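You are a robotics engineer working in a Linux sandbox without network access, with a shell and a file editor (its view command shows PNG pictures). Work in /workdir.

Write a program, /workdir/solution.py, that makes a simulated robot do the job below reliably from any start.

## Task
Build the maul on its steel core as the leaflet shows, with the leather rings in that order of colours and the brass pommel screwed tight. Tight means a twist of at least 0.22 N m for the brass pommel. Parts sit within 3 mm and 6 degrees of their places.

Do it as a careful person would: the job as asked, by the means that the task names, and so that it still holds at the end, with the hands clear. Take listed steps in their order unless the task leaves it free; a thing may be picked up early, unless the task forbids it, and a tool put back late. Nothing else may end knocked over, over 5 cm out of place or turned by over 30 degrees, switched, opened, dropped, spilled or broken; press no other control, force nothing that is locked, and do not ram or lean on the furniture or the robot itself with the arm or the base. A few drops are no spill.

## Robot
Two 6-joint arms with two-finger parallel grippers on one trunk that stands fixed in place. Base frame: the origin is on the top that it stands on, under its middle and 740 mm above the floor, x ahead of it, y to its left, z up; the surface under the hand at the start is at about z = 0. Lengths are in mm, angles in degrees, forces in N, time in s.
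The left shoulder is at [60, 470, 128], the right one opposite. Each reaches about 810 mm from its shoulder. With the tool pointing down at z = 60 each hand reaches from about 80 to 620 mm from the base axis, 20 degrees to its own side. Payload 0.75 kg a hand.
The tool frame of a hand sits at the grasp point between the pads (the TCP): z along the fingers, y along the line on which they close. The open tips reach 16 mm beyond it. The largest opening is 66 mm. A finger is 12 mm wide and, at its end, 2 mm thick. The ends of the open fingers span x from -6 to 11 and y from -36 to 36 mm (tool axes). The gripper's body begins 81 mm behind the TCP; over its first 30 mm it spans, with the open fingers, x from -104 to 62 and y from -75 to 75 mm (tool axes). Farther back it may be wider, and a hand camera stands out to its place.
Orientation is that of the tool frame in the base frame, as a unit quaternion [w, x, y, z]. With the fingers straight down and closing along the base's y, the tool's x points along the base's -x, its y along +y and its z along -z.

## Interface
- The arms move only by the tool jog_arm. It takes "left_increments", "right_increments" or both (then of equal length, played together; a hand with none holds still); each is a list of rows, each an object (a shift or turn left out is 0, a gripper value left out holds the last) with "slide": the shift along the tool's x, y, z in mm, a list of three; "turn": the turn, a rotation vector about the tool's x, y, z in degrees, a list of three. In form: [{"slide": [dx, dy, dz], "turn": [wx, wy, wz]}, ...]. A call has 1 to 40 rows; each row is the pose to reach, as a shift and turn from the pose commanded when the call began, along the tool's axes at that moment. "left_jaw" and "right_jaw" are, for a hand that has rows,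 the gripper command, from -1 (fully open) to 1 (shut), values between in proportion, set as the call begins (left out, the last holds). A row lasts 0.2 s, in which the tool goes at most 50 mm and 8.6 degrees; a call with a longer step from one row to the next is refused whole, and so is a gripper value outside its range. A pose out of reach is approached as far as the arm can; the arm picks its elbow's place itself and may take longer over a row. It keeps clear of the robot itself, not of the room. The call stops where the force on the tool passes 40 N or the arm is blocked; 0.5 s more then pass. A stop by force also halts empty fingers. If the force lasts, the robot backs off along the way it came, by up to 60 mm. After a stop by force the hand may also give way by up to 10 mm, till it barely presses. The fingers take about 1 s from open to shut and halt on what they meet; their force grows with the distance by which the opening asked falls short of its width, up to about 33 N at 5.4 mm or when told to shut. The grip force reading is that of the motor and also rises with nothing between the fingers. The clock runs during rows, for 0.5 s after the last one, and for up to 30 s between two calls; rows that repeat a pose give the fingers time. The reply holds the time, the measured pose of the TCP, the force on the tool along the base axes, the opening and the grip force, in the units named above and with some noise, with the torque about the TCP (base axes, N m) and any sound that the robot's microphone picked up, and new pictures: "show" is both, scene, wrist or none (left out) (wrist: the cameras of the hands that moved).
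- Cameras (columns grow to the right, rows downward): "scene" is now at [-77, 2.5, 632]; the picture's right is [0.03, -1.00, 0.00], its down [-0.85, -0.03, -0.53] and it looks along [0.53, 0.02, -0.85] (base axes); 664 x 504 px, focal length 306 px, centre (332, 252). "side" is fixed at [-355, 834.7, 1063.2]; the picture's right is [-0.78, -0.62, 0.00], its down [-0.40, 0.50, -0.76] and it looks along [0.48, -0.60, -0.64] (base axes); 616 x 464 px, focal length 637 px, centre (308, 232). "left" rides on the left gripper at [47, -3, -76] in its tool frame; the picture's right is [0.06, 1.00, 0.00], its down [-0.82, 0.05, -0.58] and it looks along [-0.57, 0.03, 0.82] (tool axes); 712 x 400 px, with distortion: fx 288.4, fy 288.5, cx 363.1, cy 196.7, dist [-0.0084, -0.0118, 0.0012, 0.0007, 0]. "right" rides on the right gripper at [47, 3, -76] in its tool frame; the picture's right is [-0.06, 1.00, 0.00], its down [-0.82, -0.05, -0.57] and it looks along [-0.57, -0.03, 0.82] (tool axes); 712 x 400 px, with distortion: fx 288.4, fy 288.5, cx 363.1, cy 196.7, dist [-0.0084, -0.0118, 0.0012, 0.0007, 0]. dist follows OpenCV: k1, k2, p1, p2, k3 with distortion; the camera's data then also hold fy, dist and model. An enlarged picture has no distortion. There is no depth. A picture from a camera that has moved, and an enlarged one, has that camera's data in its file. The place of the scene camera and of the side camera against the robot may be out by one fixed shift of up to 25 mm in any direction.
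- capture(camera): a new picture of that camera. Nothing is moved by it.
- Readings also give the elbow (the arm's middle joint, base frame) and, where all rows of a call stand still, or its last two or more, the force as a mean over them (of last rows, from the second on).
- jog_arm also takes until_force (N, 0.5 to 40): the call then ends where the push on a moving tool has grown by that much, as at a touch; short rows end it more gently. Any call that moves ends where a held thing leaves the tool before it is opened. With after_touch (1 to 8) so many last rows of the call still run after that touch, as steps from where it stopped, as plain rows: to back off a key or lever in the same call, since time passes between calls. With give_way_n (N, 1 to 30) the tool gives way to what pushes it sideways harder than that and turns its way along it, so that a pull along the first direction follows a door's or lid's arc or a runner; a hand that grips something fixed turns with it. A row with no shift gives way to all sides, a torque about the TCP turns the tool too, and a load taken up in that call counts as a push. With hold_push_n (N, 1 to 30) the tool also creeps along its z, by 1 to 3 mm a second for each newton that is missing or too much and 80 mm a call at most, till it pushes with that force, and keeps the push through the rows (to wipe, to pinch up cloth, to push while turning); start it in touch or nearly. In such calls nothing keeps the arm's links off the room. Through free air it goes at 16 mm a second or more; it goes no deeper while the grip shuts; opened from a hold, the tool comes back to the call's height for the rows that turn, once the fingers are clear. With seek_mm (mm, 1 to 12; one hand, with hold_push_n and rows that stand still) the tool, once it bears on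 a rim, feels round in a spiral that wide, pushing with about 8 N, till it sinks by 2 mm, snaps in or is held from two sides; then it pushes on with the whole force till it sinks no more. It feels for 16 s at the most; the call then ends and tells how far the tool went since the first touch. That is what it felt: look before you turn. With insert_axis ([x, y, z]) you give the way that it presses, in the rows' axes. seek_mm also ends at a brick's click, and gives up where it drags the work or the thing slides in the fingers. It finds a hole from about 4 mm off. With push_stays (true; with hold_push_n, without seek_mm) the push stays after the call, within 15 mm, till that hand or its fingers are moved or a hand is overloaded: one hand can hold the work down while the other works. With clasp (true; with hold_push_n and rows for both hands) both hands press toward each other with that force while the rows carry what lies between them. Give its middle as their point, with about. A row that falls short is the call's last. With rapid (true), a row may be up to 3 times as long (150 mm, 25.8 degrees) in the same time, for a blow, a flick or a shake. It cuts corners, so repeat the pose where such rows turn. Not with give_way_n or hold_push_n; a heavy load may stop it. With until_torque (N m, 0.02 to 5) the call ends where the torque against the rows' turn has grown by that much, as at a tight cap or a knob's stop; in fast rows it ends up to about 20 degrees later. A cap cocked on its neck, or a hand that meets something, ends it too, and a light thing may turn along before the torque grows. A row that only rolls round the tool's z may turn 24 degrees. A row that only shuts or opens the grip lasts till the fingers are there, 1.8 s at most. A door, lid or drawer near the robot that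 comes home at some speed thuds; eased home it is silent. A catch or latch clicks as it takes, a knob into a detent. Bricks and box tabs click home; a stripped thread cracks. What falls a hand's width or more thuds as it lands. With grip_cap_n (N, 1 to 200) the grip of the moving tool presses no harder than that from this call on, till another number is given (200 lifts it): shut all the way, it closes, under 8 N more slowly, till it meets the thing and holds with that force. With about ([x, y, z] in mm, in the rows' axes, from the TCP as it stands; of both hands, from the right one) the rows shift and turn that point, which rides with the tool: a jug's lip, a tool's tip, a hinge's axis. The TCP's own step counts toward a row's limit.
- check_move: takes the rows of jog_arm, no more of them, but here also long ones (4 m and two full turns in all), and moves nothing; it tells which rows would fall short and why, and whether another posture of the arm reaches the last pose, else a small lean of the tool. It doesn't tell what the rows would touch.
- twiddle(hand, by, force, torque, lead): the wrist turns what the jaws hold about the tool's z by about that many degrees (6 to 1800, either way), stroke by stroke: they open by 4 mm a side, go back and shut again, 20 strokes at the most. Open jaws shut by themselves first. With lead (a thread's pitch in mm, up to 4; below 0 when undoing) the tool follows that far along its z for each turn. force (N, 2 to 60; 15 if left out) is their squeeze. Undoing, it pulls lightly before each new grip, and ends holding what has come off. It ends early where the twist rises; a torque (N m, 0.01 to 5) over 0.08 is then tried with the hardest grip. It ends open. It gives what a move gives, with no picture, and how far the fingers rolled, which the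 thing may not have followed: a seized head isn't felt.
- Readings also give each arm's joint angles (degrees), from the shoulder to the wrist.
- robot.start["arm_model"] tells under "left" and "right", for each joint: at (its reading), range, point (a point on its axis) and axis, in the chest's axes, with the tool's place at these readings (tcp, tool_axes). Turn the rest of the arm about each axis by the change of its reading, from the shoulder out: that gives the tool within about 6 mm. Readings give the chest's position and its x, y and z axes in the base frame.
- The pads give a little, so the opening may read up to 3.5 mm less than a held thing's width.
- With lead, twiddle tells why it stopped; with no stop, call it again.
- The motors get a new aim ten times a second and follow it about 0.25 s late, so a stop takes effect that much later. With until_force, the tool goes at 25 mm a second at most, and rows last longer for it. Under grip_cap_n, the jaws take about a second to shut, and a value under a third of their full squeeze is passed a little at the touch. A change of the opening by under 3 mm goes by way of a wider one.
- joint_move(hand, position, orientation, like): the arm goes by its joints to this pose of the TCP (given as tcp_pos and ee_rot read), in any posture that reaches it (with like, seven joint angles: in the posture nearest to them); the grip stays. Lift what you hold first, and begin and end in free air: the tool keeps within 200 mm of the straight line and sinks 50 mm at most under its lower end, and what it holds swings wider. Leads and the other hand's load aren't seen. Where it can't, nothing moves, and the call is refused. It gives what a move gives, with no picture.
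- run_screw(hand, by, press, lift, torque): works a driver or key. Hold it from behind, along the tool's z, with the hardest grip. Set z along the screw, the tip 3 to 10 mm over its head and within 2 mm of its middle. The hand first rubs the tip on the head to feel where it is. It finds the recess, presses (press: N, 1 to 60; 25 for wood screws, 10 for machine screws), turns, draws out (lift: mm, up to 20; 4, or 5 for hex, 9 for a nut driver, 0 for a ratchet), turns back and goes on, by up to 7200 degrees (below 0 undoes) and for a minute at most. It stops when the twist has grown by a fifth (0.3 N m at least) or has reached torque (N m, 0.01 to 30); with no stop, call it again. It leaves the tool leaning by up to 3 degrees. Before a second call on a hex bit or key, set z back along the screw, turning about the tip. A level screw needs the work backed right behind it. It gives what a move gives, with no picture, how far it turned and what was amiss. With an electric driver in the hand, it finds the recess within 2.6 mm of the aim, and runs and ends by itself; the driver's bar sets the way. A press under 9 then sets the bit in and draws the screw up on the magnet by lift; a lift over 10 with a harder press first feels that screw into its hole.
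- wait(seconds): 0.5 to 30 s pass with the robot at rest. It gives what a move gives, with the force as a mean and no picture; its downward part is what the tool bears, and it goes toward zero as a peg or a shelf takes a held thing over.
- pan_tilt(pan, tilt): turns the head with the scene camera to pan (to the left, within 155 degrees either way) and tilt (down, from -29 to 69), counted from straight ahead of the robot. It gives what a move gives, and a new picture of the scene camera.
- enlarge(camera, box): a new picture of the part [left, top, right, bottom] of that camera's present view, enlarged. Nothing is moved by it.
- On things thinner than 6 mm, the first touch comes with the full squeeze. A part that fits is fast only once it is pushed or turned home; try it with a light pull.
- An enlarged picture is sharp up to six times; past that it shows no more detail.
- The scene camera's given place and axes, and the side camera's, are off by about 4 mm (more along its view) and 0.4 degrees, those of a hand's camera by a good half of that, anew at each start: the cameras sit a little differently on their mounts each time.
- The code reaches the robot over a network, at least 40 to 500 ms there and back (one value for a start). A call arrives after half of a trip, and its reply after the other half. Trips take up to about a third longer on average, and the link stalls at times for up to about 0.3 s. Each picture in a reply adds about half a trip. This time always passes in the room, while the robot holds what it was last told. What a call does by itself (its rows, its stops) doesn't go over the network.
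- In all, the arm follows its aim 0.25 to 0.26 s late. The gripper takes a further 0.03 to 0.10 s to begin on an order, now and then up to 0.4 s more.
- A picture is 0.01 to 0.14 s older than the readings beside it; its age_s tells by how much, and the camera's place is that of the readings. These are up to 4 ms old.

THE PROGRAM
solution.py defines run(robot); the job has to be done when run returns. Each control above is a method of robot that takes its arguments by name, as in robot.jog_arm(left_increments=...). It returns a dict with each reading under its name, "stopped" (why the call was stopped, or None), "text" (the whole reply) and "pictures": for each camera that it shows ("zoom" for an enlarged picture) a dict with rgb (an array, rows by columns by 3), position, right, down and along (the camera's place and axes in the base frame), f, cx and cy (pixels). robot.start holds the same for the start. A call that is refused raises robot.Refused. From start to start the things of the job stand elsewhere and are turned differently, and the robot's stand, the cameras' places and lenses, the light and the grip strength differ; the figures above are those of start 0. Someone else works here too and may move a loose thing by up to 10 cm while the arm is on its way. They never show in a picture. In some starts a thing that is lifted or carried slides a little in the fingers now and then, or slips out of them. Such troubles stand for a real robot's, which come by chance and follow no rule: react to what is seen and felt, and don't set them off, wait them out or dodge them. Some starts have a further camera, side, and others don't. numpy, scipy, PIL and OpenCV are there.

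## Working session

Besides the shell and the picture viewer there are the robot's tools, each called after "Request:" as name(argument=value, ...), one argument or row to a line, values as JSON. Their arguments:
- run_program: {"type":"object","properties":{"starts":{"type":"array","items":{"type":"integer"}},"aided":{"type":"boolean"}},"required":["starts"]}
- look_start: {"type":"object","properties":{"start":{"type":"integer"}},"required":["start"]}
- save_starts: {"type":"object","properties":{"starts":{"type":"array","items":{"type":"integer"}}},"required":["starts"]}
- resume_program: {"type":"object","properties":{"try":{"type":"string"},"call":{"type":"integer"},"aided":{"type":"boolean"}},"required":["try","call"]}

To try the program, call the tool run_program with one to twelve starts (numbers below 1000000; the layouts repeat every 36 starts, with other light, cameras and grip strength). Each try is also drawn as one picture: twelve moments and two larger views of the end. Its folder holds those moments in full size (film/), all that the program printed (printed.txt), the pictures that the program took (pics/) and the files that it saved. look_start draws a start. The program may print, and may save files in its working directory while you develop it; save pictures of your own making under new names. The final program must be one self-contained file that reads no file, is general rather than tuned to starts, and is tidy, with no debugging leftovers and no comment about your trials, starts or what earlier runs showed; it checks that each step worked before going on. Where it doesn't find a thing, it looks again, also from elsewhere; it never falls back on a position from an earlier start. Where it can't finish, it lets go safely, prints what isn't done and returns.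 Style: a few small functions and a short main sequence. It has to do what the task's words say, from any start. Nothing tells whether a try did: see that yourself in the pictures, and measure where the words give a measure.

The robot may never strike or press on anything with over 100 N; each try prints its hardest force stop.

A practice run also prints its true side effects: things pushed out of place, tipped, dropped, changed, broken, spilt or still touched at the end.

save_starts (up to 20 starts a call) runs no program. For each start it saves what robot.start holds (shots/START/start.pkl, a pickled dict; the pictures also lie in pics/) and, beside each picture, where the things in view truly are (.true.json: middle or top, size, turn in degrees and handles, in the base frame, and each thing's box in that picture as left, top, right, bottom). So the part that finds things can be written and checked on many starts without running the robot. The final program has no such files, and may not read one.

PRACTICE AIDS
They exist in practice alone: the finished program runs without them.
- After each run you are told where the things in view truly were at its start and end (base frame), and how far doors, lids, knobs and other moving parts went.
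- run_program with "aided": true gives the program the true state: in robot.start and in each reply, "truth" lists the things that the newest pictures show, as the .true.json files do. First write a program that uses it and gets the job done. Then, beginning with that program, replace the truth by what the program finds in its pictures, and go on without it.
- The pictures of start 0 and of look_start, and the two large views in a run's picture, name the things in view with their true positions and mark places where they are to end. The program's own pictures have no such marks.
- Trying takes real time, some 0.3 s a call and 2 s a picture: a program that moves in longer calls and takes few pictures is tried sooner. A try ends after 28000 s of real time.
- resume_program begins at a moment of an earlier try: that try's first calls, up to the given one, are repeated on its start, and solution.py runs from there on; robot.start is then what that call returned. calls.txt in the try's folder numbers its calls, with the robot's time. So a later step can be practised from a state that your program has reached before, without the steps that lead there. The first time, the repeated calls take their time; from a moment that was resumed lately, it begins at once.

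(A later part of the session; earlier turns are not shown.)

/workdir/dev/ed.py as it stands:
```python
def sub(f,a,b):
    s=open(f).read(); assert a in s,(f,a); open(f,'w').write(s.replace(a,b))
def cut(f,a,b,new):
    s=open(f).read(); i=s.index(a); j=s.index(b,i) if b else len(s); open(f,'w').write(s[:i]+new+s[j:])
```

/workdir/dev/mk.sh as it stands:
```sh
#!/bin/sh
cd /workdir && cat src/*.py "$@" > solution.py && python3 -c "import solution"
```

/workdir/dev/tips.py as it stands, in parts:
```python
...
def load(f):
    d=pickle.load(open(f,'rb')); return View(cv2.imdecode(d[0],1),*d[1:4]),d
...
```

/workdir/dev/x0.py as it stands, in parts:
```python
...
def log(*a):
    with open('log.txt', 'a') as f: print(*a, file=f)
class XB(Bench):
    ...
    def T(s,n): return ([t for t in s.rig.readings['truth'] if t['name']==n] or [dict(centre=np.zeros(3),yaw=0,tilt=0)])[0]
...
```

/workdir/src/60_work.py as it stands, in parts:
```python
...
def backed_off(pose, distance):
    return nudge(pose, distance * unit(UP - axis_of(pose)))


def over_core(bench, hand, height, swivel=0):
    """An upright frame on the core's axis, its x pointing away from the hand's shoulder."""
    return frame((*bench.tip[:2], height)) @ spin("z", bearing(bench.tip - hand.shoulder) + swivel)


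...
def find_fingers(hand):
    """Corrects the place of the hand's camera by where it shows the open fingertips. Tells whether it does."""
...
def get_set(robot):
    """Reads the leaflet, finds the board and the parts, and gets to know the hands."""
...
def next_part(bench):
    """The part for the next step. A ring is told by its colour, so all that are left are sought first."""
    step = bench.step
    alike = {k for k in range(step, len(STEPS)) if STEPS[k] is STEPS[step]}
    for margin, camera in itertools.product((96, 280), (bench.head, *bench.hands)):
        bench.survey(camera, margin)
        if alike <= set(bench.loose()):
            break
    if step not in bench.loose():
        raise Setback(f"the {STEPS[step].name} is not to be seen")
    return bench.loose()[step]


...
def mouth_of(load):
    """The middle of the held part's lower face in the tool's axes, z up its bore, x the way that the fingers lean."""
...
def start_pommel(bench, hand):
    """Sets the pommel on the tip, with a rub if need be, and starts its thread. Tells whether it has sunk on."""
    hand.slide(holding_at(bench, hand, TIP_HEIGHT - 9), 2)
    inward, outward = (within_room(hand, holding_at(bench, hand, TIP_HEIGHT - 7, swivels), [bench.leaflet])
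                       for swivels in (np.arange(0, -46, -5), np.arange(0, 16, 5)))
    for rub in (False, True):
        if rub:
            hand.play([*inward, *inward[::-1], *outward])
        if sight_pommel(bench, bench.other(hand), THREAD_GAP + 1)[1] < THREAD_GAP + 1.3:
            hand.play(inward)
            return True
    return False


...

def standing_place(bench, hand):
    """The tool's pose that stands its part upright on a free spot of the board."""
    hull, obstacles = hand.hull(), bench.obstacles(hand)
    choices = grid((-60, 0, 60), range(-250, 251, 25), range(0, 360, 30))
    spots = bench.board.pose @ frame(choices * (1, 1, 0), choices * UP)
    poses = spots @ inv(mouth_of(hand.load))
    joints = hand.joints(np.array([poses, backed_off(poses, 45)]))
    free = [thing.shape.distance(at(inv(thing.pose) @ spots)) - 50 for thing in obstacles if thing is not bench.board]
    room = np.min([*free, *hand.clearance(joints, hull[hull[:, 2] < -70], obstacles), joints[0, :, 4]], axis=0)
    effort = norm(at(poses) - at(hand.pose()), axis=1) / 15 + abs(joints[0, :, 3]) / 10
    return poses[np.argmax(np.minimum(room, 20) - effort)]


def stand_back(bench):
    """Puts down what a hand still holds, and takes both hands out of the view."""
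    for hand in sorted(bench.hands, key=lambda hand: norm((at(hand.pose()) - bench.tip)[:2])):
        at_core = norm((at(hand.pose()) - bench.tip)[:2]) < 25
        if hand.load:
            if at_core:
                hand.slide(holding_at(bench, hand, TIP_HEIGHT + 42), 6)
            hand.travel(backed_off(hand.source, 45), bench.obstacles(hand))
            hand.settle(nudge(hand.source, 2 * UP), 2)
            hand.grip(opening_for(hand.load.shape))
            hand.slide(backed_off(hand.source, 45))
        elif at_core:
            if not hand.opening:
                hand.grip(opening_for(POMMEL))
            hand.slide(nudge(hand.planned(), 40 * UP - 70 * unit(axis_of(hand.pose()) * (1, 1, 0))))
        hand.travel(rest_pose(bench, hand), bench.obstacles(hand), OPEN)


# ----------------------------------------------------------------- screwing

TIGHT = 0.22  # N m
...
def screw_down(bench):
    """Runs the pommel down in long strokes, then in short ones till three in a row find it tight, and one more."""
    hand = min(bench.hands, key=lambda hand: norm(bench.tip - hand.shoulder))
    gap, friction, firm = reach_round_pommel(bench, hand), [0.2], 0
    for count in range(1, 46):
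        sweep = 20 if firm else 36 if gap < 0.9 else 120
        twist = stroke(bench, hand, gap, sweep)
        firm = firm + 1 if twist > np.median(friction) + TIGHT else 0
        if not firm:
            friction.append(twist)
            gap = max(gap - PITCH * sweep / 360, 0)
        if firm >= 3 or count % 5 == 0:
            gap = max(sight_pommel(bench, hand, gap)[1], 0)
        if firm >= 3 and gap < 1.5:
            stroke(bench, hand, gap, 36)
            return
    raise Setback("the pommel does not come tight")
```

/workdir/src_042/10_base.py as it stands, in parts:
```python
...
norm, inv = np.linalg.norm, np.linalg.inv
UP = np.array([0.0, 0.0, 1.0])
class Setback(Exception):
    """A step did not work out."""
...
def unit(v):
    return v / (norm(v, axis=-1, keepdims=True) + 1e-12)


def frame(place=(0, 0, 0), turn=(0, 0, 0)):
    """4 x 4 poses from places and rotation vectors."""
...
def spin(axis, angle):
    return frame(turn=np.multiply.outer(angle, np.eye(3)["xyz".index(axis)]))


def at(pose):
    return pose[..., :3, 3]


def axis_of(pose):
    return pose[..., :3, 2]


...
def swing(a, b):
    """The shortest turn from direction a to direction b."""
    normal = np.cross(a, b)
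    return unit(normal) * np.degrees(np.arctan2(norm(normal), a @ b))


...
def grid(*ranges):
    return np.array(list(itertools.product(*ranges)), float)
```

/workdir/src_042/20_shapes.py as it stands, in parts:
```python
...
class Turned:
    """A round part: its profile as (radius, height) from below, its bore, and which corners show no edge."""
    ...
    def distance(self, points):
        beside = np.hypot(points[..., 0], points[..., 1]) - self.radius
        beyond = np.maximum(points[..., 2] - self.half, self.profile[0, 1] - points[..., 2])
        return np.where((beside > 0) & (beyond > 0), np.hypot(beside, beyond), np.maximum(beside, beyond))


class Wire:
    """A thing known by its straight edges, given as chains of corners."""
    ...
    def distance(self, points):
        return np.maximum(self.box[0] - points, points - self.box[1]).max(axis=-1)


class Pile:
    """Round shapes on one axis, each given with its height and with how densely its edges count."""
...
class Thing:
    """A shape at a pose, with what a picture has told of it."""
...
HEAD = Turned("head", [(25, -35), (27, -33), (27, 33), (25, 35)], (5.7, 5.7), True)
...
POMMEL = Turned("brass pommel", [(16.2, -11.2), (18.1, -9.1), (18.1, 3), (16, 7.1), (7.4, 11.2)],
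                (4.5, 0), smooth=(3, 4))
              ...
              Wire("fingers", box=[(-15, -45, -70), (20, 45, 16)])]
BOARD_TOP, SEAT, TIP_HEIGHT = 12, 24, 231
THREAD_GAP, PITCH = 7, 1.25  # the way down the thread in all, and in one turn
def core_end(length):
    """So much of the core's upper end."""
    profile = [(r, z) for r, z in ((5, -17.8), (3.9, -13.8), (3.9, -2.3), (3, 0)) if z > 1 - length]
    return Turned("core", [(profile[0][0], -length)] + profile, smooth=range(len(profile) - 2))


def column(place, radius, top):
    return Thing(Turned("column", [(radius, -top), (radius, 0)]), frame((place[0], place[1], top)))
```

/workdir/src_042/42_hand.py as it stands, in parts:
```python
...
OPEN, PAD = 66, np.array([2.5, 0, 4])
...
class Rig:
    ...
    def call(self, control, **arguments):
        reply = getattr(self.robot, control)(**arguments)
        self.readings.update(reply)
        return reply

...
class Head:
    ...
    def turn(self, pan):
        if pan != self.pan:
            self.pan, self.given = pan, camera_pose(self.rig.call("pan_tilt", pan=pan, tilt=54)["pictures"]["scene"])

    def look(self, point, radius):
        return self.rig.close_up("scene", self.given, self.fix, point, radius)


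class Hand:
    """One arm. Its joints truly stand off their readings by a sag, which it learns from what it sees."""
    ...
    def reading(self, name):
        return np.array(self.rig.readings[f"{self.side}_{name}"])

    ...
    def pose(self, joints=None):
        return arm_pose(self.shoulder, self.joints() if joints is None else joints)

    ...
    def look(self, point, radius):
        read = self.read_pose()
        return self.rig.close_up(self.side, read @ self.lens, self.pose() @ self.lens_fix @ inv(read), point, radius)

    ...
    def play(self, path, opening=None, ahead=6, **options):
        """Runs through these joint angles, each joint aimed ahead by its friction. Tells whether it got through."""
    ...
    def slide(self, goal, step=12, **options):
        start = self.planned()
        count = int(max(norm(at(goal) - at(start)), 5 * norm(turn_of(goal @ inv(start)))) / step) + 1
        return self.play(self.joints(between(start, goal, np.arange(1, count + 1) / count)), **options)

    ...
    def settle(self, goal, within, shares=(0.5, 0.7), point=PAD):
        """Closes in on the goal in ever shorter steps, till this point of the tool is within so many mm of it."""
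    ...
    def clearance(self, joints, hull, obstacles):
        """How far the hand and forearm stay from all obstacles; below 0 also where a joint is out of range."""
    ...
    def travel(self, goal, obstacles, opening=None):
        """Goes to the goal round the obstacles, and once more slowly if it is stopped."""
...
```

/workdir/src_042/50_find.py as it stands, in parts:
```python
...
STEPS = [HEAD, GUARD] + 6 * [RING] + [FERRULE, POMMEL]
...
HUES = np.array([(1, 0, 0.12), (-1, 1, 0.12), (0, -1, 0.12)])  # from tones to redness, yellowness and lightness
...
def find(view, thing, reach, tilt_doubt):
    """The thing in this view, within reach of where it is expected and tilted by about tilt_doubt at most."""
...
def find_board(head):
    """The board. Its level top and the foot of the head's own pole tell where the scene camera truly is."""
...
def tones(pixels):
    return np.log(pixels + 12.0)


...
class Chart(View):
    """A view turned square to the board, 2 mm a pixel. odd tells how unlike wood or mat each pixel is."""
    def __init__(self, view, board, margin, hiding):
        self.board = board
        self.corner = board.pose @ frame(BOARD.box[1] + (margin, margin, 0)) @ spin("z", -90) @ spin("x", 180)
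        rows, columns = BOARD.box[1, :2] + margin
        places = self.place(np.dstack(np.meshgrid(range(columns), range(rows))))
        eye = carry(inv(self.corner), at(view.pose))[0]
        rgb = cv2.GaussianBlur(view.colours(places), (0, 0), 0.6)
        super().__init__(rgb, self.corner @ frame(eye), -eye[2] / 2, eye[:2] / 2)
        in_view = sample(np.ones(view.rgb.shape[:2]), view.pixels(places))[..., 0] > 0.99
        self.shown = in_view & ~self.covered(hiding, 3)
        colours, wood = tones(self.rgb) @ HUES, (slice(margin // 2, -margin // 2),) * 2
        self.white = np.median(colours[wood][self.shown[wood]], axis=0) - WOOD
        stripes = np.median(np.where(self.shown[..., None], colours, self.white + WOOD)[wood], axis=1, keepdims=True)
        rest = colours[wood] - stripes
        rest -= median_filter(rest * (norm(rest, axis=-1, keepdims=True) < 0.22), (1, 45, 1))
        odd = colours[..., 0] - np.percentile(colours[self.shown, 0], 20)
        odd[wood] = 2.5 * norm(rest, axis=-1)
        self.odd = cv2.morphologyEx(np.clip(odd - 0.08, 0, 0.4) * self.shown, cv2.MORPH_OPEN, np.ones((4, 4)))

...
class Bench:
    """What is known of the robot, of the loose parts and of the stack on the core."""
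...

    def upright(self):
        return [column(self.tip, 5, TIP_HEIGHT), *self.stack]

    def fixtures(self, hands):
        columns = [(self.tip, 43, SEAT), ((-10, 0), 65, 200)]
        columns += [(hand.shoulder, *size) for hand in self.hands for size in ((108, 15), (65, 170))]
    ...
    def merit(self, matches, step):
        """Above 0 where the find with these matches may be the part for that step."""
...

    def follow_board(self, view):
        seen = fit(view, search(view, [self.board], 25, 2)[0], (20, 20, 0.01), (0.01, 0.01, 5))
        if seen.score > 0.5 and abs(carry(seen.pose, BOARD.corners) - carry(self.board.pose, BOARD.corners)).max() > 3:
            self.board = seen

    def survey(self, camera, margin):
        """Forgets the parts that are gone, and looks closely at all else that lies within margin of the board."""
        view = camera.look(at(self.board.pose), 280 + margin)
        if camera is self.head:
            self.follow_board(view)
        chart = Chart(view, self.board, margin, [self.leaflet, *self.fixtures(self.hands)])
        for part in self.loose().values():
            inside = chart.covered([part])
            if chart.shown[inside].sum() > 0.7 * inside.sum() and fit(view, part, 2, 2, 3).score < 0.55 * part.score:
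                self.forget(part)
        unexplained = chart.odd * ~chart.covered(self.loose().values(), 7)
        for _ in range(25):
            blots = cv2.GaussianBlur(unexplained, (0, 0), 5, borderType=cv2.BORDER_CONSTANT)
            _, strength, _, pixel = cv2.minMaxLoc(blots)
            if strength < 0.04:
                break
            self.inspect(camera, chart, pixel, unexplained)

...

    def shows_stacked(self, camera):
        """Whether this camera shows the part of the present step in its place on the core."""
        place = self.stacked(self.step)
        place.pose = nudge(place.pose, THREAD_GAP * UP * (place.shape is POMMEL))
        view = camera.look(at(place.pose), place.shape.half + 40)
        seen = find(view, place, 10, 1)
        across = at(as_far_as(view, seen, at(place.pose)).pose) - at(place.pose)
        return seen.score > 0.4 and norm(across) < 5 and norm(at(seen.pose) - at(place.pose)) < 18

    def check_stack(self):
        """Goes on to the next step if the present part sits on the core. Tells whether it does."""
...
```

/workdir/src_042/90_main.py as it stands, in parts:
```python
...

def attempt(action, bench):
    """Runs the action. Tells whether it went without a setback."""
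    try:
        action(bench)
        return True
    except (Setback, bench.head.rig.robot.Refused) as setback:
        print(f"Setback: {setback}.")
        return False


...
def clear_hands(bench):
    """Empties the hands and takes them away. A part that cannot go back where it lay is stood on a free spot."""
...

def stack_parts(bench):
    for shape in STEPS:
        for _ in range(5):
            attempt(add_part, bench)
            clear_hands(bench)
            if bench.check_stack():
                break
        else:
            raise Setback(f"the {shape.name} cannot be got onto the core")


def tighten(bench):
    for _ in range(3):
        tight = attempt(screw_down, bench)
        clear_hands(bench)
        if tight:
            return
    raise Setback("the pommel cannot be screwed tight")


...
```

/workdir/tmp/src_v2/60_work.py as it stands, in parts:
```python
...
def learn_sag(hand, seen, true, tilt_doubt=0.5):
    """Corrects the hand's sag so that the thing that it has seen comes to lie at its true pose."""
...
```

View /workdir/tmp/m.png

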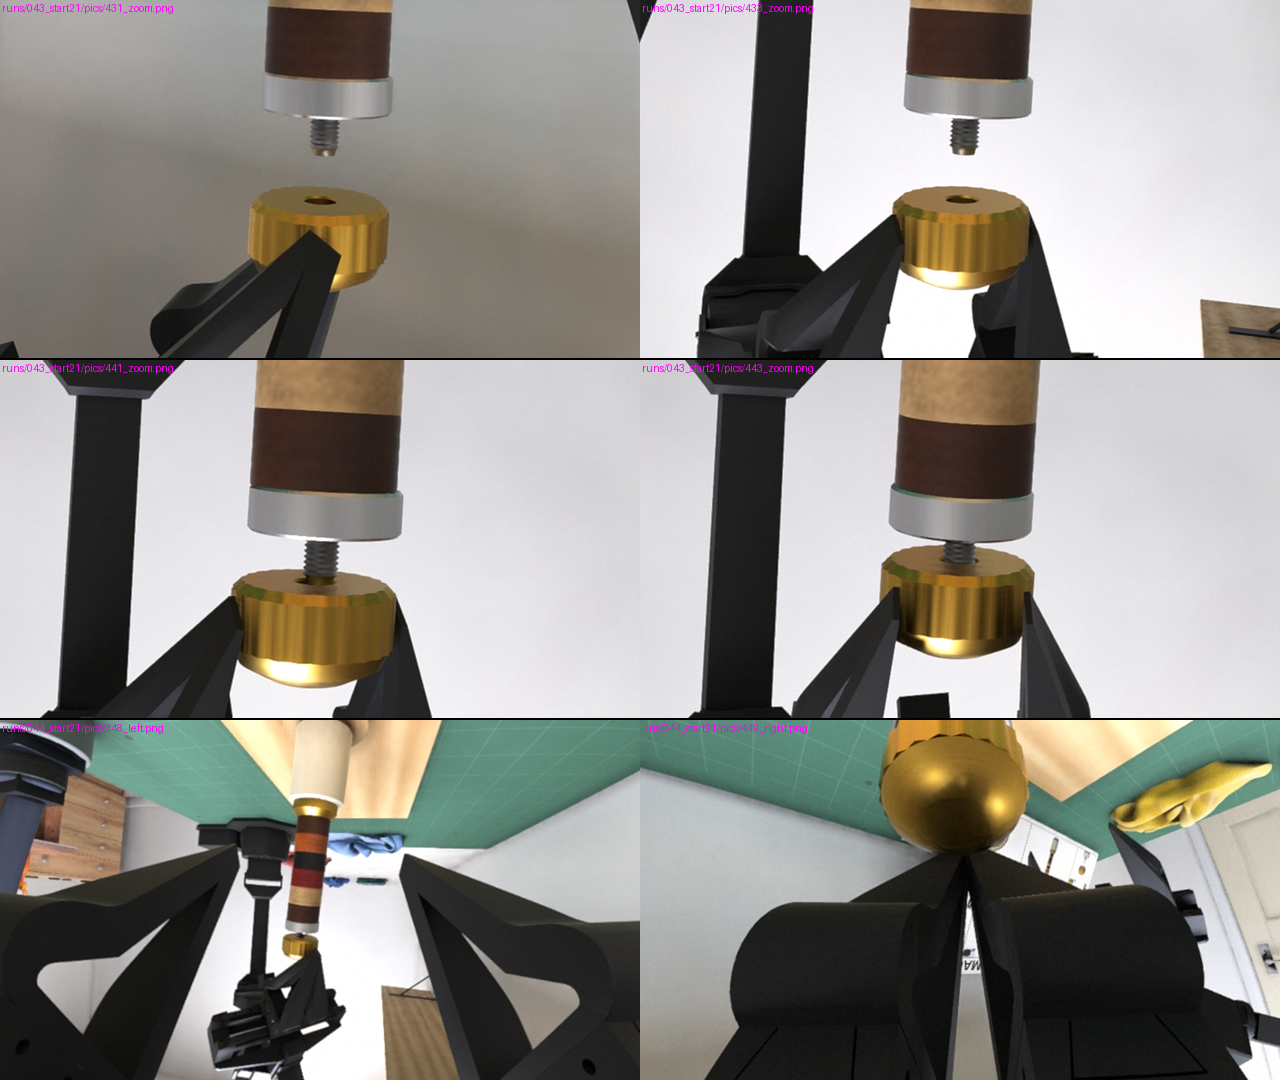

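```bash
cd /workdir && cat > /tmp/e.py <<'E'
exec(open('dev/ed.py').read())
f='src/50_find.py'
sub(f,'''    def shows_stacked(self, camera):''','''    def core_axis(self):
        """The direction of the core, from the way that each camera sees it lean."""
        layers = [(part.shape, at(part.pose)[2], 1) for part in self.stack]
        core = Thing(Pile((core_end(TIP_HEIGHT - self.top), TIP_HEIGHT, 1), *layers), frame(self.tip * (1, 1, 0)))
        normals = []
        for camera in (self.head, *self.hands):
            view = camera.look(self.tip - 90 * UP, 120)
            seen = find(view, core, 10, 5)
            normals.append(seen.score * unit(np.cross(at(seen.pose) - at(view.pose), axis_of(seen.pose))))
        normals = np.array(normals)
        return unit(np.r_[np.linalg.lstsq(normals[:, :2], -normals[:, 2])[0], 1])

    def shows_stacked(self, camera):''')
sub(f,"core_end(TIP_HEIGHT - self.top)","core_end(max(TIP_HEIGHT - self.top, 5))")
f='src/60_work.py'
sub(f,'''            hand.play(inward)
            return True
''','''            if hand.reading("gripper_width") > 2 * POMMEL.radius - 3.5:
                hand.play(inward)
            return True
''')
cut(f,'def standing_place','def stand_back','''def standing_place(bench, hand):
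    """The tool's pose that stands its part on a free spot of the board, on its rim if the hand needs the room."""
    hull, obstacles, rim = hand.hull(), bench.obstacles(hand), frame((hand.load.shape.radius, 0, 0))
    choices = grid((-60, 0, 60), range(-250, 251, 25), range(0, 360, 30), range(0, 41, 10))
    spots, tips = bench.board.pose @ frame(choices[:, :3] * (1, 1, 0), choices[:, :3] * UP), choices[:, 3]
    poses = spots @ rim @ spin("y", tips) @ inv(mouth_of(hand.load) @ rim)
    joints = hand.joints(np.array([poses, backed_off(poses, 45)]))
    free = [thing.shape.distance(at(inv(thing.pose) @ spots)) - 50 for thing in obstacles if thing is not bench.board]
    room = np.min([*free, *hand.clearance(joints, hull[hull[:, 2] < -70], obstacles), joints[0, :, 4]], axis=0)
    effort = norm(at(poses) - at(hand.pose()), axis=1) / 15 + abs(joints[0, :, 3]) / 10 + tips / 2
    return poses[np.argmax(np.minimum(room, 20) - effort)]


''')
sub(f,'''# ----------------------------------------------------------------- screwing
''','''def right_core(bench, axis):
    """Takes hold of the core, which has jammed in its socket with that axis, and sets it upright."""
    hand, foot = bench.nearer_hand(), frame(at(bench.board.pose))
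    upright = over_core(bench, hand, TIP_HEIGHT - 33) @ spin("y", 125) @ frame(10 * UP)
    aslant = foot @ frame(turn=swing(UP, axis)) @ inv(foot) @ upright
    leaning = column(bench.tip, 50, TIP_HEIGHT + 20)
    hand.travel(backed_off(aslant, 100), [leaning, *bench.obstacles(hand)], OPEN)
    hand.settle(aslant, 3)
    hand.grip(0)
    hand.settle(upright, 3)


# ----------------------------------------------------------------- screwing
''')
sub(f,"    hand = min(bench.hands, key=lambda hand: norm(bench.tip - hand.shoulder))\n    gap, friction","    hand = bench.nearer_hand()\n    gap, friction")
sub('src/50_find.py','''    def upright(self):''','''    def nearer_hand(self):
        return min(self.hands, key=lambda hand: norm(self.tip - hand.shoulder))

    def upright(self):''')
f='src/90_main.py'
sub(f,'''def stack_parts(bench):''','''def tidy_up(bench):
    """Clears the hands away and sees to it that the core stands upright."""
    for _ in range(4):
        clear_hands(bench)
        axis = bench.core_axis()
        if norm(swing(UP, axis)) < 4:
            return
        print("Setback: the core stands aslant.")
        attempt(right_core, bench, axis)
    clear_hands(bench)
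    raise Setback("the core does not stay upright")


def stack_parts(bench):''')
sub(f,"def attempt(action, bench):","def attempt(action, bench, *more):")
sub(f,"        action(bench)\n","        action(bench, *more)\n")
sub(f,"            attempt(add_part, bench)\n            clear_hands(bench)","            attempt(add_part, bench)\n            tidy_up(bench)")
sub(f,"attempt(screw_down, bench)\n        clear_hands(bench)","attempt(screw_down, bench)\n        tidy_up(bench)")
E
python3 /tmp/e.py; cat > dev/x3.py <<'E'
import time
def show(b,tag):
    r=b.rig.call('capture',camera='scene'); c=b.T('maul core'); p=b.T('brass pommel')
    log(tag,'core',c['centre'],c['tilt'],c['yaw'],'pommel',p['centre'],p['tilt'],p['yaw'],'board',b.T('maul kit board')['centre'])
def grip(h,o,_f=Hand.grip):
    if 'B' in globals() and SHOW: show(B,'before grip')
    w=_f(h,o); log('grip',o,w); return w
Hand.grip=grip
def core_axis(b,_f=Bench.core_axis):
    t=time.process_time(); a=_f(b); log('axis',a*57.3,time.process_time()-t); show(b,'  true'); return a
Bench.core_axis=core_axis
def run(robot):
    global B,SHOW
    b=XB(robot,(310,-45)); b.step=9; h=b.hands[1]; h.opening=0; B=b; SHOW=True
    b.head.turn(0)
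    clear_hands(b)
    for h in b.hands: find_fingers(h)
    b.board=find_board(b.head); log(b.tip)
    for h in b.hands:
        base=Thing(Pile((Turned('s',[(43,-12),(43,0)]),24,1),(HEAD,61,1)),frame((308,-49,0)))
        s=find(h.look(at(base.pose)+50*UP,90),base,30,4); log(h.side,s.score,at(s.pose)); h.learn_sag(s,base.pose,30)
    tidy_up(b); log(b.check_stack()); SHOW=False
    for h in b.hands: h.sags=[]
    tighten(b); show(b,'end')
E
dev/mk.sh dev/x0.py dev/x3.py; python3 dev/p3.py | tail -2
```

```text
65 [245.3 280.   35.4] 27.03763869584332
75 [302.6 280.   35.6] 27.219815728984912
```

Request:
resume_program(
  try="043_start21",
  call=397,
  aided=true,
)

```text
start 21: the program ran to its end; ended at 1154 s after 223 calls; force stops 1, the hardest at 40 N; side effects: none; picture: runs/045_start21/film.png
truly, at the start (base frame, mm): maul head middle [379.0, 318.0, 26.0], turned 4.0 degrees; brass guard middle [433.0, -136.0, 14.0], turned 34.0 degrees; leather grip ring middle [234.0, -78.0, 21.0], turned 6.0 degrees; leather grip ring middle [171.0, -129.0, 9.0], turned 43.0 degrees; leather grip ring middle [444.0, -3.0, 16.0], turned -99.0 degrees; leather grip ring middle [191.0, 210.0, 16.0], turned -112.0 degrees; leather grip ring middle [192.0, -231.0, 16.0], turned -33.0 degrees; leather grip ring middle [254.0, 146.0, 21.0], turned 139.0 degrees; ferrule middle [262.0, -155.0, 17.0], turned 136.0 degrees; brass pommel middle [366.0, -319.0, 23.0], turned 46.0 degrees; maul core middle [310.0, -45.0, 122.0], turned -90.0 degrees; maul kit board middle [310.0, -45.0, 12.0], turned -90.0 degrees; leaflet middle [578.0, 301.0, 133.0], turned -90.0 degrees; polishing cloth middle [331.0, -549.0, 15.0], its own corners [[406.0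, -544.0, 1.0], [331.0, -500.0, 8.0], [192.0, -494.0, 1.0], [358.0, -623.0, 1.0]], 32% lying open
truly, at the end (base frame, mm): maul head middle [313.0, -47.0, 59.0], turned -53.0 degrees; brass guard middle [313.0, -47.0, 101.0], turned 60.0 degrees; leather grip ring middle [314.0, -47.0, 201.0], turned 11.0 degrees; leather grip ring middle [313.0, -47.0, 133.0], turned -50.0 degrees; leather grip ring middle [313.0, -47.0, 150.0], turned 22.0 degrees; leather grip ring middle [313.0, -47.0, 167.0], turned 15.0 degrees; leather grip ring middle [313.0, -47.0, 184.0], turned -157.0 degrees; leather grip ring middle [313.0, -47.0, 116.0], turned 130.0 degrees; ferrule middle [314.0, -47.0, 214.0], turned 39.0 degrees; brass pommel middle [313.0, -47.0, 231.0], turned 120.0 degrees; polishing cloth middle [305.0, 433.0, 15.0], its own corners [[346.0, 379.0, 1.0], [384.0, 504.0, 1.0], [378.0, 505.0, 1.0], [205.0, 461.0, 1.0]], 36% lying open; polishing cloth middle [331.0, -549.0, 15.0], its own corners [[406.0, -544.0, 1.0], [331.0, -500.0, 8.0], [192.0, -494.0, 1.0], [358.0, -623.0, 1.0]], 32% lying open; leaflet middle [578.0, 301.0, 133.0], turned -90.0 degrees; maul core middle [313.0, -47.0, 122.0], turned -90.0 degrees; maul kit board middle [313.0, -47.0, 12.0], turned -90.0 degrees
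Setback: the core stands aslant.
```

```bash
cd /workdir; d=$(ls -d runs/* | tail -1); echo $d; head -30 $d/log.txt; tail -5 $d/log.txt
```

```text
runs/045_start21
before grip core [302.0, -54.0, 124.0] 7 -90.0 pommel [293.0, -65.0, 240.0] 7 -143.0 board [310.0, -45.0, 12.0]
grip 54.2 54.4
[310.74 -42.92 231.  ]
left 0.47489443 [292.45 -45.5    1.44]
right 0.42877182 [278.88 -57.55 -23.87]
axis [-3.5  -5.72 56.91] 5.826980243
  true core [304.0, -56.0, 124.0] 7 -90.0 pommel [296.0, -68.0, 240.0] 7 -149.0 board [310.0, -45.0, 12.0]
before grip core [313.0, -46.0, 122.0] 2 -90.0 pommel [315.0, -48.0, 239.0] 2 -149.0 board [310.0, -45.0, 12.0]
grip 0 33.1
before grip core [313.0, -39.0, 123.0] 4 -90.0 pommel [313.0, -31.0, 239.0] 4 -149.0 board [313.0, -47.0, 12.0]
grip 54.2 53.6
axis [-0.1   0.75 57.3 ] 3.9201262430000003
  true core [313.0, -47.0, 122.0] 0 -90.0 pommel [313.0, -47.0, 238.0] 0 -149.0 board [313.0, -47.0, 12.0]
True
grip 0 34.6
grip 54.2 54.4
grip 0 34.9
grip 54.2 53.6
grip 0 34.9
grip 54.2 53.6
grip 0 34.6
grip 54.2 54.0
grip 0 34.9
grip 54.2 53.6
grip 0 34.6
grip 54.2 53.6
grip 0 35.3
grip 54.2 54.0
grip 0 35.3
grip 54.2 54.0
grip 0 35.3
grip 54.2 54.0
axis [ 1.41  0.29 57.28] 7.149827123999998
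  true core [313.0, -47.0, 122.0] 0 -90.0 pommel [313.0, -47.0, 231.0] 0 120.0 board [313.0, -47.0, 12.0]
end core [313.0, -47.0, 122.0] 0 -90.0 pommel [313.0, -47.0, 231.0] 0 120.0 board [313.0, -47.0, 12.0]
```

```bash
cd /workdir && python3 - <<'E'
exec(open('dev/ed.py').read())
cut('dev/x3.py','    for h in b.hands:\n        base','','''    tidy_up(b); log(b.check_stack())
    h=b.hands[1]
    for way in (20,150):
        up=over_core(b,h,198)@spin('y',125)@frame(10*UP)
        h.travel(backed_off(up,100),b.obstacles(h),OPEN); h.settle(up,3); h.grip(0)
        foot=frame(at(b.board.pose)); h.slide(foot@frame(turn=7.5*spin('z',way+90)[:3,0])@inv(foot)@up,4)
        log('---- tilted',way); tidy_up(b)
''')
E
dev/mk.sh dev/x0.py dev/x3.py
```

```text
(no output)
```

Request:
resume_program(
  try="043_start21",
  call=397,
  aided=true,
)

```text
start 21: the program ran to its end; ended at 843 s after 104 calls; force stops 0; side effects: none; picture: runs/046_start21/film.png
truly, at the start (base frame, mm): maul head middle [379.0, 318.0, 26.0], turned 4.0 degrees; brass guard middle [433.0, -136.0, 14.0], turned 34.0 degrees; leather grip ring middle [234.0, -78.0, 21.0], turned 6.0 degrees; leather grip ring middle [171.0, -129.0, 9.0], turned 43.0 degrees; leather grip ring middle [444.0, -3.0, 16.0], turned -99.0 degrees; leather grip ring middle [191.0, 210.0, 16.0], turned -112.0 degrees; leather grip ring middle [192.0, -231.0, 16.0], turned -33.0 degrees; leather grip ring middle [254.0, 146.0, 21.0], turned 139.0 degrees; ferrule middle [262.0, -155.0, 17.0], turned 136.0 degrees; brass pommel middle [366.0, -319.0, 23.0], turned 46.0 degrees; maul core middle [310.0, -45.0, 122.0], turned -90.0 degrees; maul kit board middle [310.0, -45.0, 12.0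], turned -90.0 degrees; leaflet middle [578.0, 301.0, 133.0], turned -90.0 degrees; polishing cloth middle [331.0, -549.0, 15.0], its own corners [[406.0, -544.0, 1.0], [331.0, -500.0, 8.0], [192.0, -494.0, 1.0], [358.0, -623.0, 1.0]], 32% lying open
truly, at the end (base frame, mm): maul head middle [308.0, -46.0, 59.0], turned -53.0 degrees; brass guard middle [308.0, -45.0, 101.0], turned 61.0 degrees; leather grip ring middle [307.0, -45.0, 201.0], turned 63.0 degrees; leather grip ring middle [308.0, -45.0, 133.0], turned -50.0 degrees; leather grip ring middle [308.0, -45.0, 150.0], turned 22.0 degrees; leather grip ring middle [308.0, -45.0, 167.0], turned 11.0 degrees; leather grip ring middle [307.0, -45.0, 184.0], turned -176.0 degrees; leather grip ring middle [308.0, -45.0, 116.0], turned 130.0 degrees; ferrule middle [308.0, -45.0, 215.0], turned 176.0 degrees; brass pommel middle [308.0, -45.0, 238.0], turned -128.0 degrees; polishing cloth middle [305.0, 433.0, 15.0], its own corners [[346.0, 379.0, 1.0], [384.0, 504.0, 1.0], [378.0, 505.0, 1.0], [205.0, 461.0, 1.0]], 36% lying open; polishing cloth middle [331.0, -549.0, 15.0], its own corners [[406.0, -544.0, 1.0], [331.0, -500.0, 8.0], [192.0, -494.0, 1.0], [358.0, -623.0, 1.0]], 32% lying open; leaflet middle [578.0, 301.0, 133.0], turned -90.0 degrees; maul core middle [308.0, -45.0, 122.0], turned -90.0 degrees; maul kit board middle [308.0, -45.0, 12.0], turned -90.0 degrees
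Setback: the core stands aslant.
Setback: the core stands aslant.
Setback: the core stands aslant.
```

```bash
cd /workdir; d=$(ls -d runs/* | tail -1); echo $d; cat $d/log.txt
```

```text
runs/046_start21
before grip core [302.0, -54.0, 124.0] 7 -90.0 pommel [293.0, -65.0, 240.0] 7 -143.0 board [310.0, -45.0, 12.0]
grip 54.2 54.4
[310.67 -42.9  231.  ]
axis [-1.12 -7.03 56.86] 6.723322862
  true core [304.0, -56.0, 124.0] 7 -90.0 pommel [296.0, -68.0, 240.0] 7 -149.0 board [310.0, -45.0, 12.0]
before grip core [304.0, -56.0, 124.0] 7 -90.0 pommel [297.0, -68.0, 240.0] 7 -149.0 board [310.0, -45.0, 12.0]
grip 0 30.6
before grip core [311.0, -40.0, 123.0] 4 -90.0 pommel [316.0, -34.0, 239.0] 4 -149.0 board [306.0, -44.0, 12.0]
grip 54.2 54.0
axis [-2.61  0.48 57.24] 6.207560117
  true core [306.0, -44.0, 122.0] 0 -90.0 pommel [306.0, -44.0, 238.0] 0 -151.0 board [306.0, -44.0, 12.0]
True
before grip core [306.0, -44.0, 122.0] 0 -90.0 pommel [306.0, -44.0, 238.0] 0 -151.0 board [306.0, -44.0, 12.0]
grip 0 26.6
---- tilted 20
axis [ 9.7   0.36 56.47] 6.009214126000002
  true core [323.0, -45.0, 124.0] 8 -90.0 pommel [339.0, -45.0, 240.0] 8 -137.0 board [308.0, -45.0, 12.0]
before grip core [323.0, -45.0, 124.0] 8 -90.0 pommel [339.0, -45.0, 240.0] 8 -137.0 board [308.0, -45.0, 12.0]
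grip 0 25.9
before grip core [306.0, -50.0, 126.0] 3 -90.0 pommel [304.0, -55.0, 243.0] 3 -136.0 board [308.0, -45.0, 12.0]
grip 54.2 54.0
axis [-3.29  0.74 57.2 ] 7.124144732999998
  true core [308.0, -45.0, 122.0] 0 -90.0 pommel [308.0, -45.0, 238.0] 0 -136.0 board [308.0, -45.0, 12.0]
before grip core [308.0, -45.0, 122.0] 0 -90.0 pommel [308.0, -45.0, 238.0] 0 -136.0 board [308.0, -45.0, 12.0]
grip 0 27.4
---- tilted 150
before grip core [299.0, -39.0, 123.0] 6 -90.0 pommel [289.0, -32.0, 240.0] 6 -133.0 board [308.0, -45.0, 12.0]
grip 54.2 54.4
axis [-2.5   3.39 57.15] 7.371615482999999
  true core [299.0, -39.0, 123.0] 6 -90.0 pommel [289.0, -32.0, 240.0] 6 -133.0 board [308.0, -45.0, 12.0]
before grip core [299.0, -39.0, 123.0] 6 -90.0 pommel [289.0, -32.0, 240.0] 6 -133.0 board [308.0, -45.0, 12.0]
grip 0 25.6
before grip core [305.0, -49.0, 123.0] 2 -90.0 pommel [303.0, -54.0, 239.0] 2 -128.0 board [308.0, -45.0, 12.0]
grip 54.2 54.4
axis [-2.62  0.58 57.24] 7.164681543999997
  true core [308.0, -45.0, 122.0] 0 -90.0 pommel [308.0, -45.0, 238.0] 0 -128.0 board [308.0, -45.0, 12.0]
```

```bash
cd /workdir && cat > /tmp/e.py <<'E'
exec(open('dev/ed.py').read())
f='src/50_find.py'
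sub(f,'''    def follow_board(self, view):
''','''    def follow_board(self):
        view = self.head.look(at(self.board.pose), 330)
''')
sub(f,'''        if camera is self.head:
            self.follow_board(view)
        chart = Chart(view, self.board, margin, [self.leaflet, *self.fixtures(self.hands)])
''','''        hiding = [self.leaflet, *self.fixtures(hand for hand in self.hands if hand is not camera)]
        hiding += [Thing(box, camera.pose()) for box in FINGER_BOXES if camera is not self.head]
        chart = Chart(view, self.board, margin, hiding)
''')
sub(f,'''        colours, wood = tones(self.rgb) @ HUES, (slice(margin // 2, -margin // 2),) * 2
''','''        colours, wood = tones(self.rgb) @ HUES, (slice(margin // 2, -margin // 2),) * 2
        if not self.shown[wood].any():
            raise Setback("the board is hidden")
''')
sub('src/20_shapes.py','BOARD_TOP, SEAT,','''FINGER_BOXES = [Wire("finger", box=[(-14, 33 * side, -40), (19, 48 * side, 14)]) for side in (-1, 1)]
BOARD_TOP, SEAT,''')
sub('src/90_main.py','''        axis = bench.core_axis()
''','''        bench.follow_board()
        axis = bench.core_axis()
''')
sub('src/60_work.py','itertools.product((96, 280), (bench.head, *bench.hands))','[(96, bench.head), *itertools.product((200, 300), (bench.head, *bench.hands))]')
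E
python3 /tmp/e.py; cat > dev/x4.py <<'E'


import pickle,time
np.set_printoptions(precision=1, suppress=True, linewidth=220)
def log(*a):
    with open('log.txt', 'a') as f: print(*a, file=f)
NAMES = {'head': 'maul head', 'leather ring': 'leather grip ring'}
K=[0]
def init(s,view,board,margin,hiding,_f=Chart.__init__):
    _f(s,view,board,margin,hiding); K[0]+=1
    im=s.rgb.copy(); im[~s.shown]//=2; im[~s.shown,2]=120
    cv2.imwrite(f'c{K[0]}.png',np.vstack([im[...,::-1],np.dstack(3*[np.uint8(s.odd*600)])]))
def run(robot):
    b=get_set(robot); T=robot.capture(camera='scene')['truth']
    log('axis',b.core_axis()*57.3); b.follow_board()
    keep=list(b.finds)
    for margin,cam in itertools.product((200,300),(b.head,*b.hands)):
        b.finds=[] if margin==200 and cam is not b.head else list(keep); n=len(b.finds); t=time.process_time()
        b.survey(cam,margin); out=[]
        for m in b.finds:
            if any(m is k for k in keep): continue
            s=max(range(10),key=lambda s:b.merit(m,s)); p=m[STEPS[s]]
            d,name=min((norm(at(p.pose)-t['centre']),t['name']) for t in T if 'centre' in t and 'cloth' not in t['name'])
            ok=d<20 and name==NAMES.get(p.shape.name,p.shape.name)
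            out.append(f'{s}:{d:.0f}mm/{b.merit(m,s):.1f}' if ok else f'FALSE{s}{at(p.pose).round()}/{b.merit(m,s):.1f}/s{p.score:.2f}'+(f'({name})' if d<30 else ''))
        log(margin,getattr(cam,'side','head'),'kept',sum(any(m is k for k in keep) for m in b.finds),'of',n,*out,f'{time.process_time()-t:.0f}s')
E
dev/mk.sh dev/x4.py
```

```text
(no output)
```

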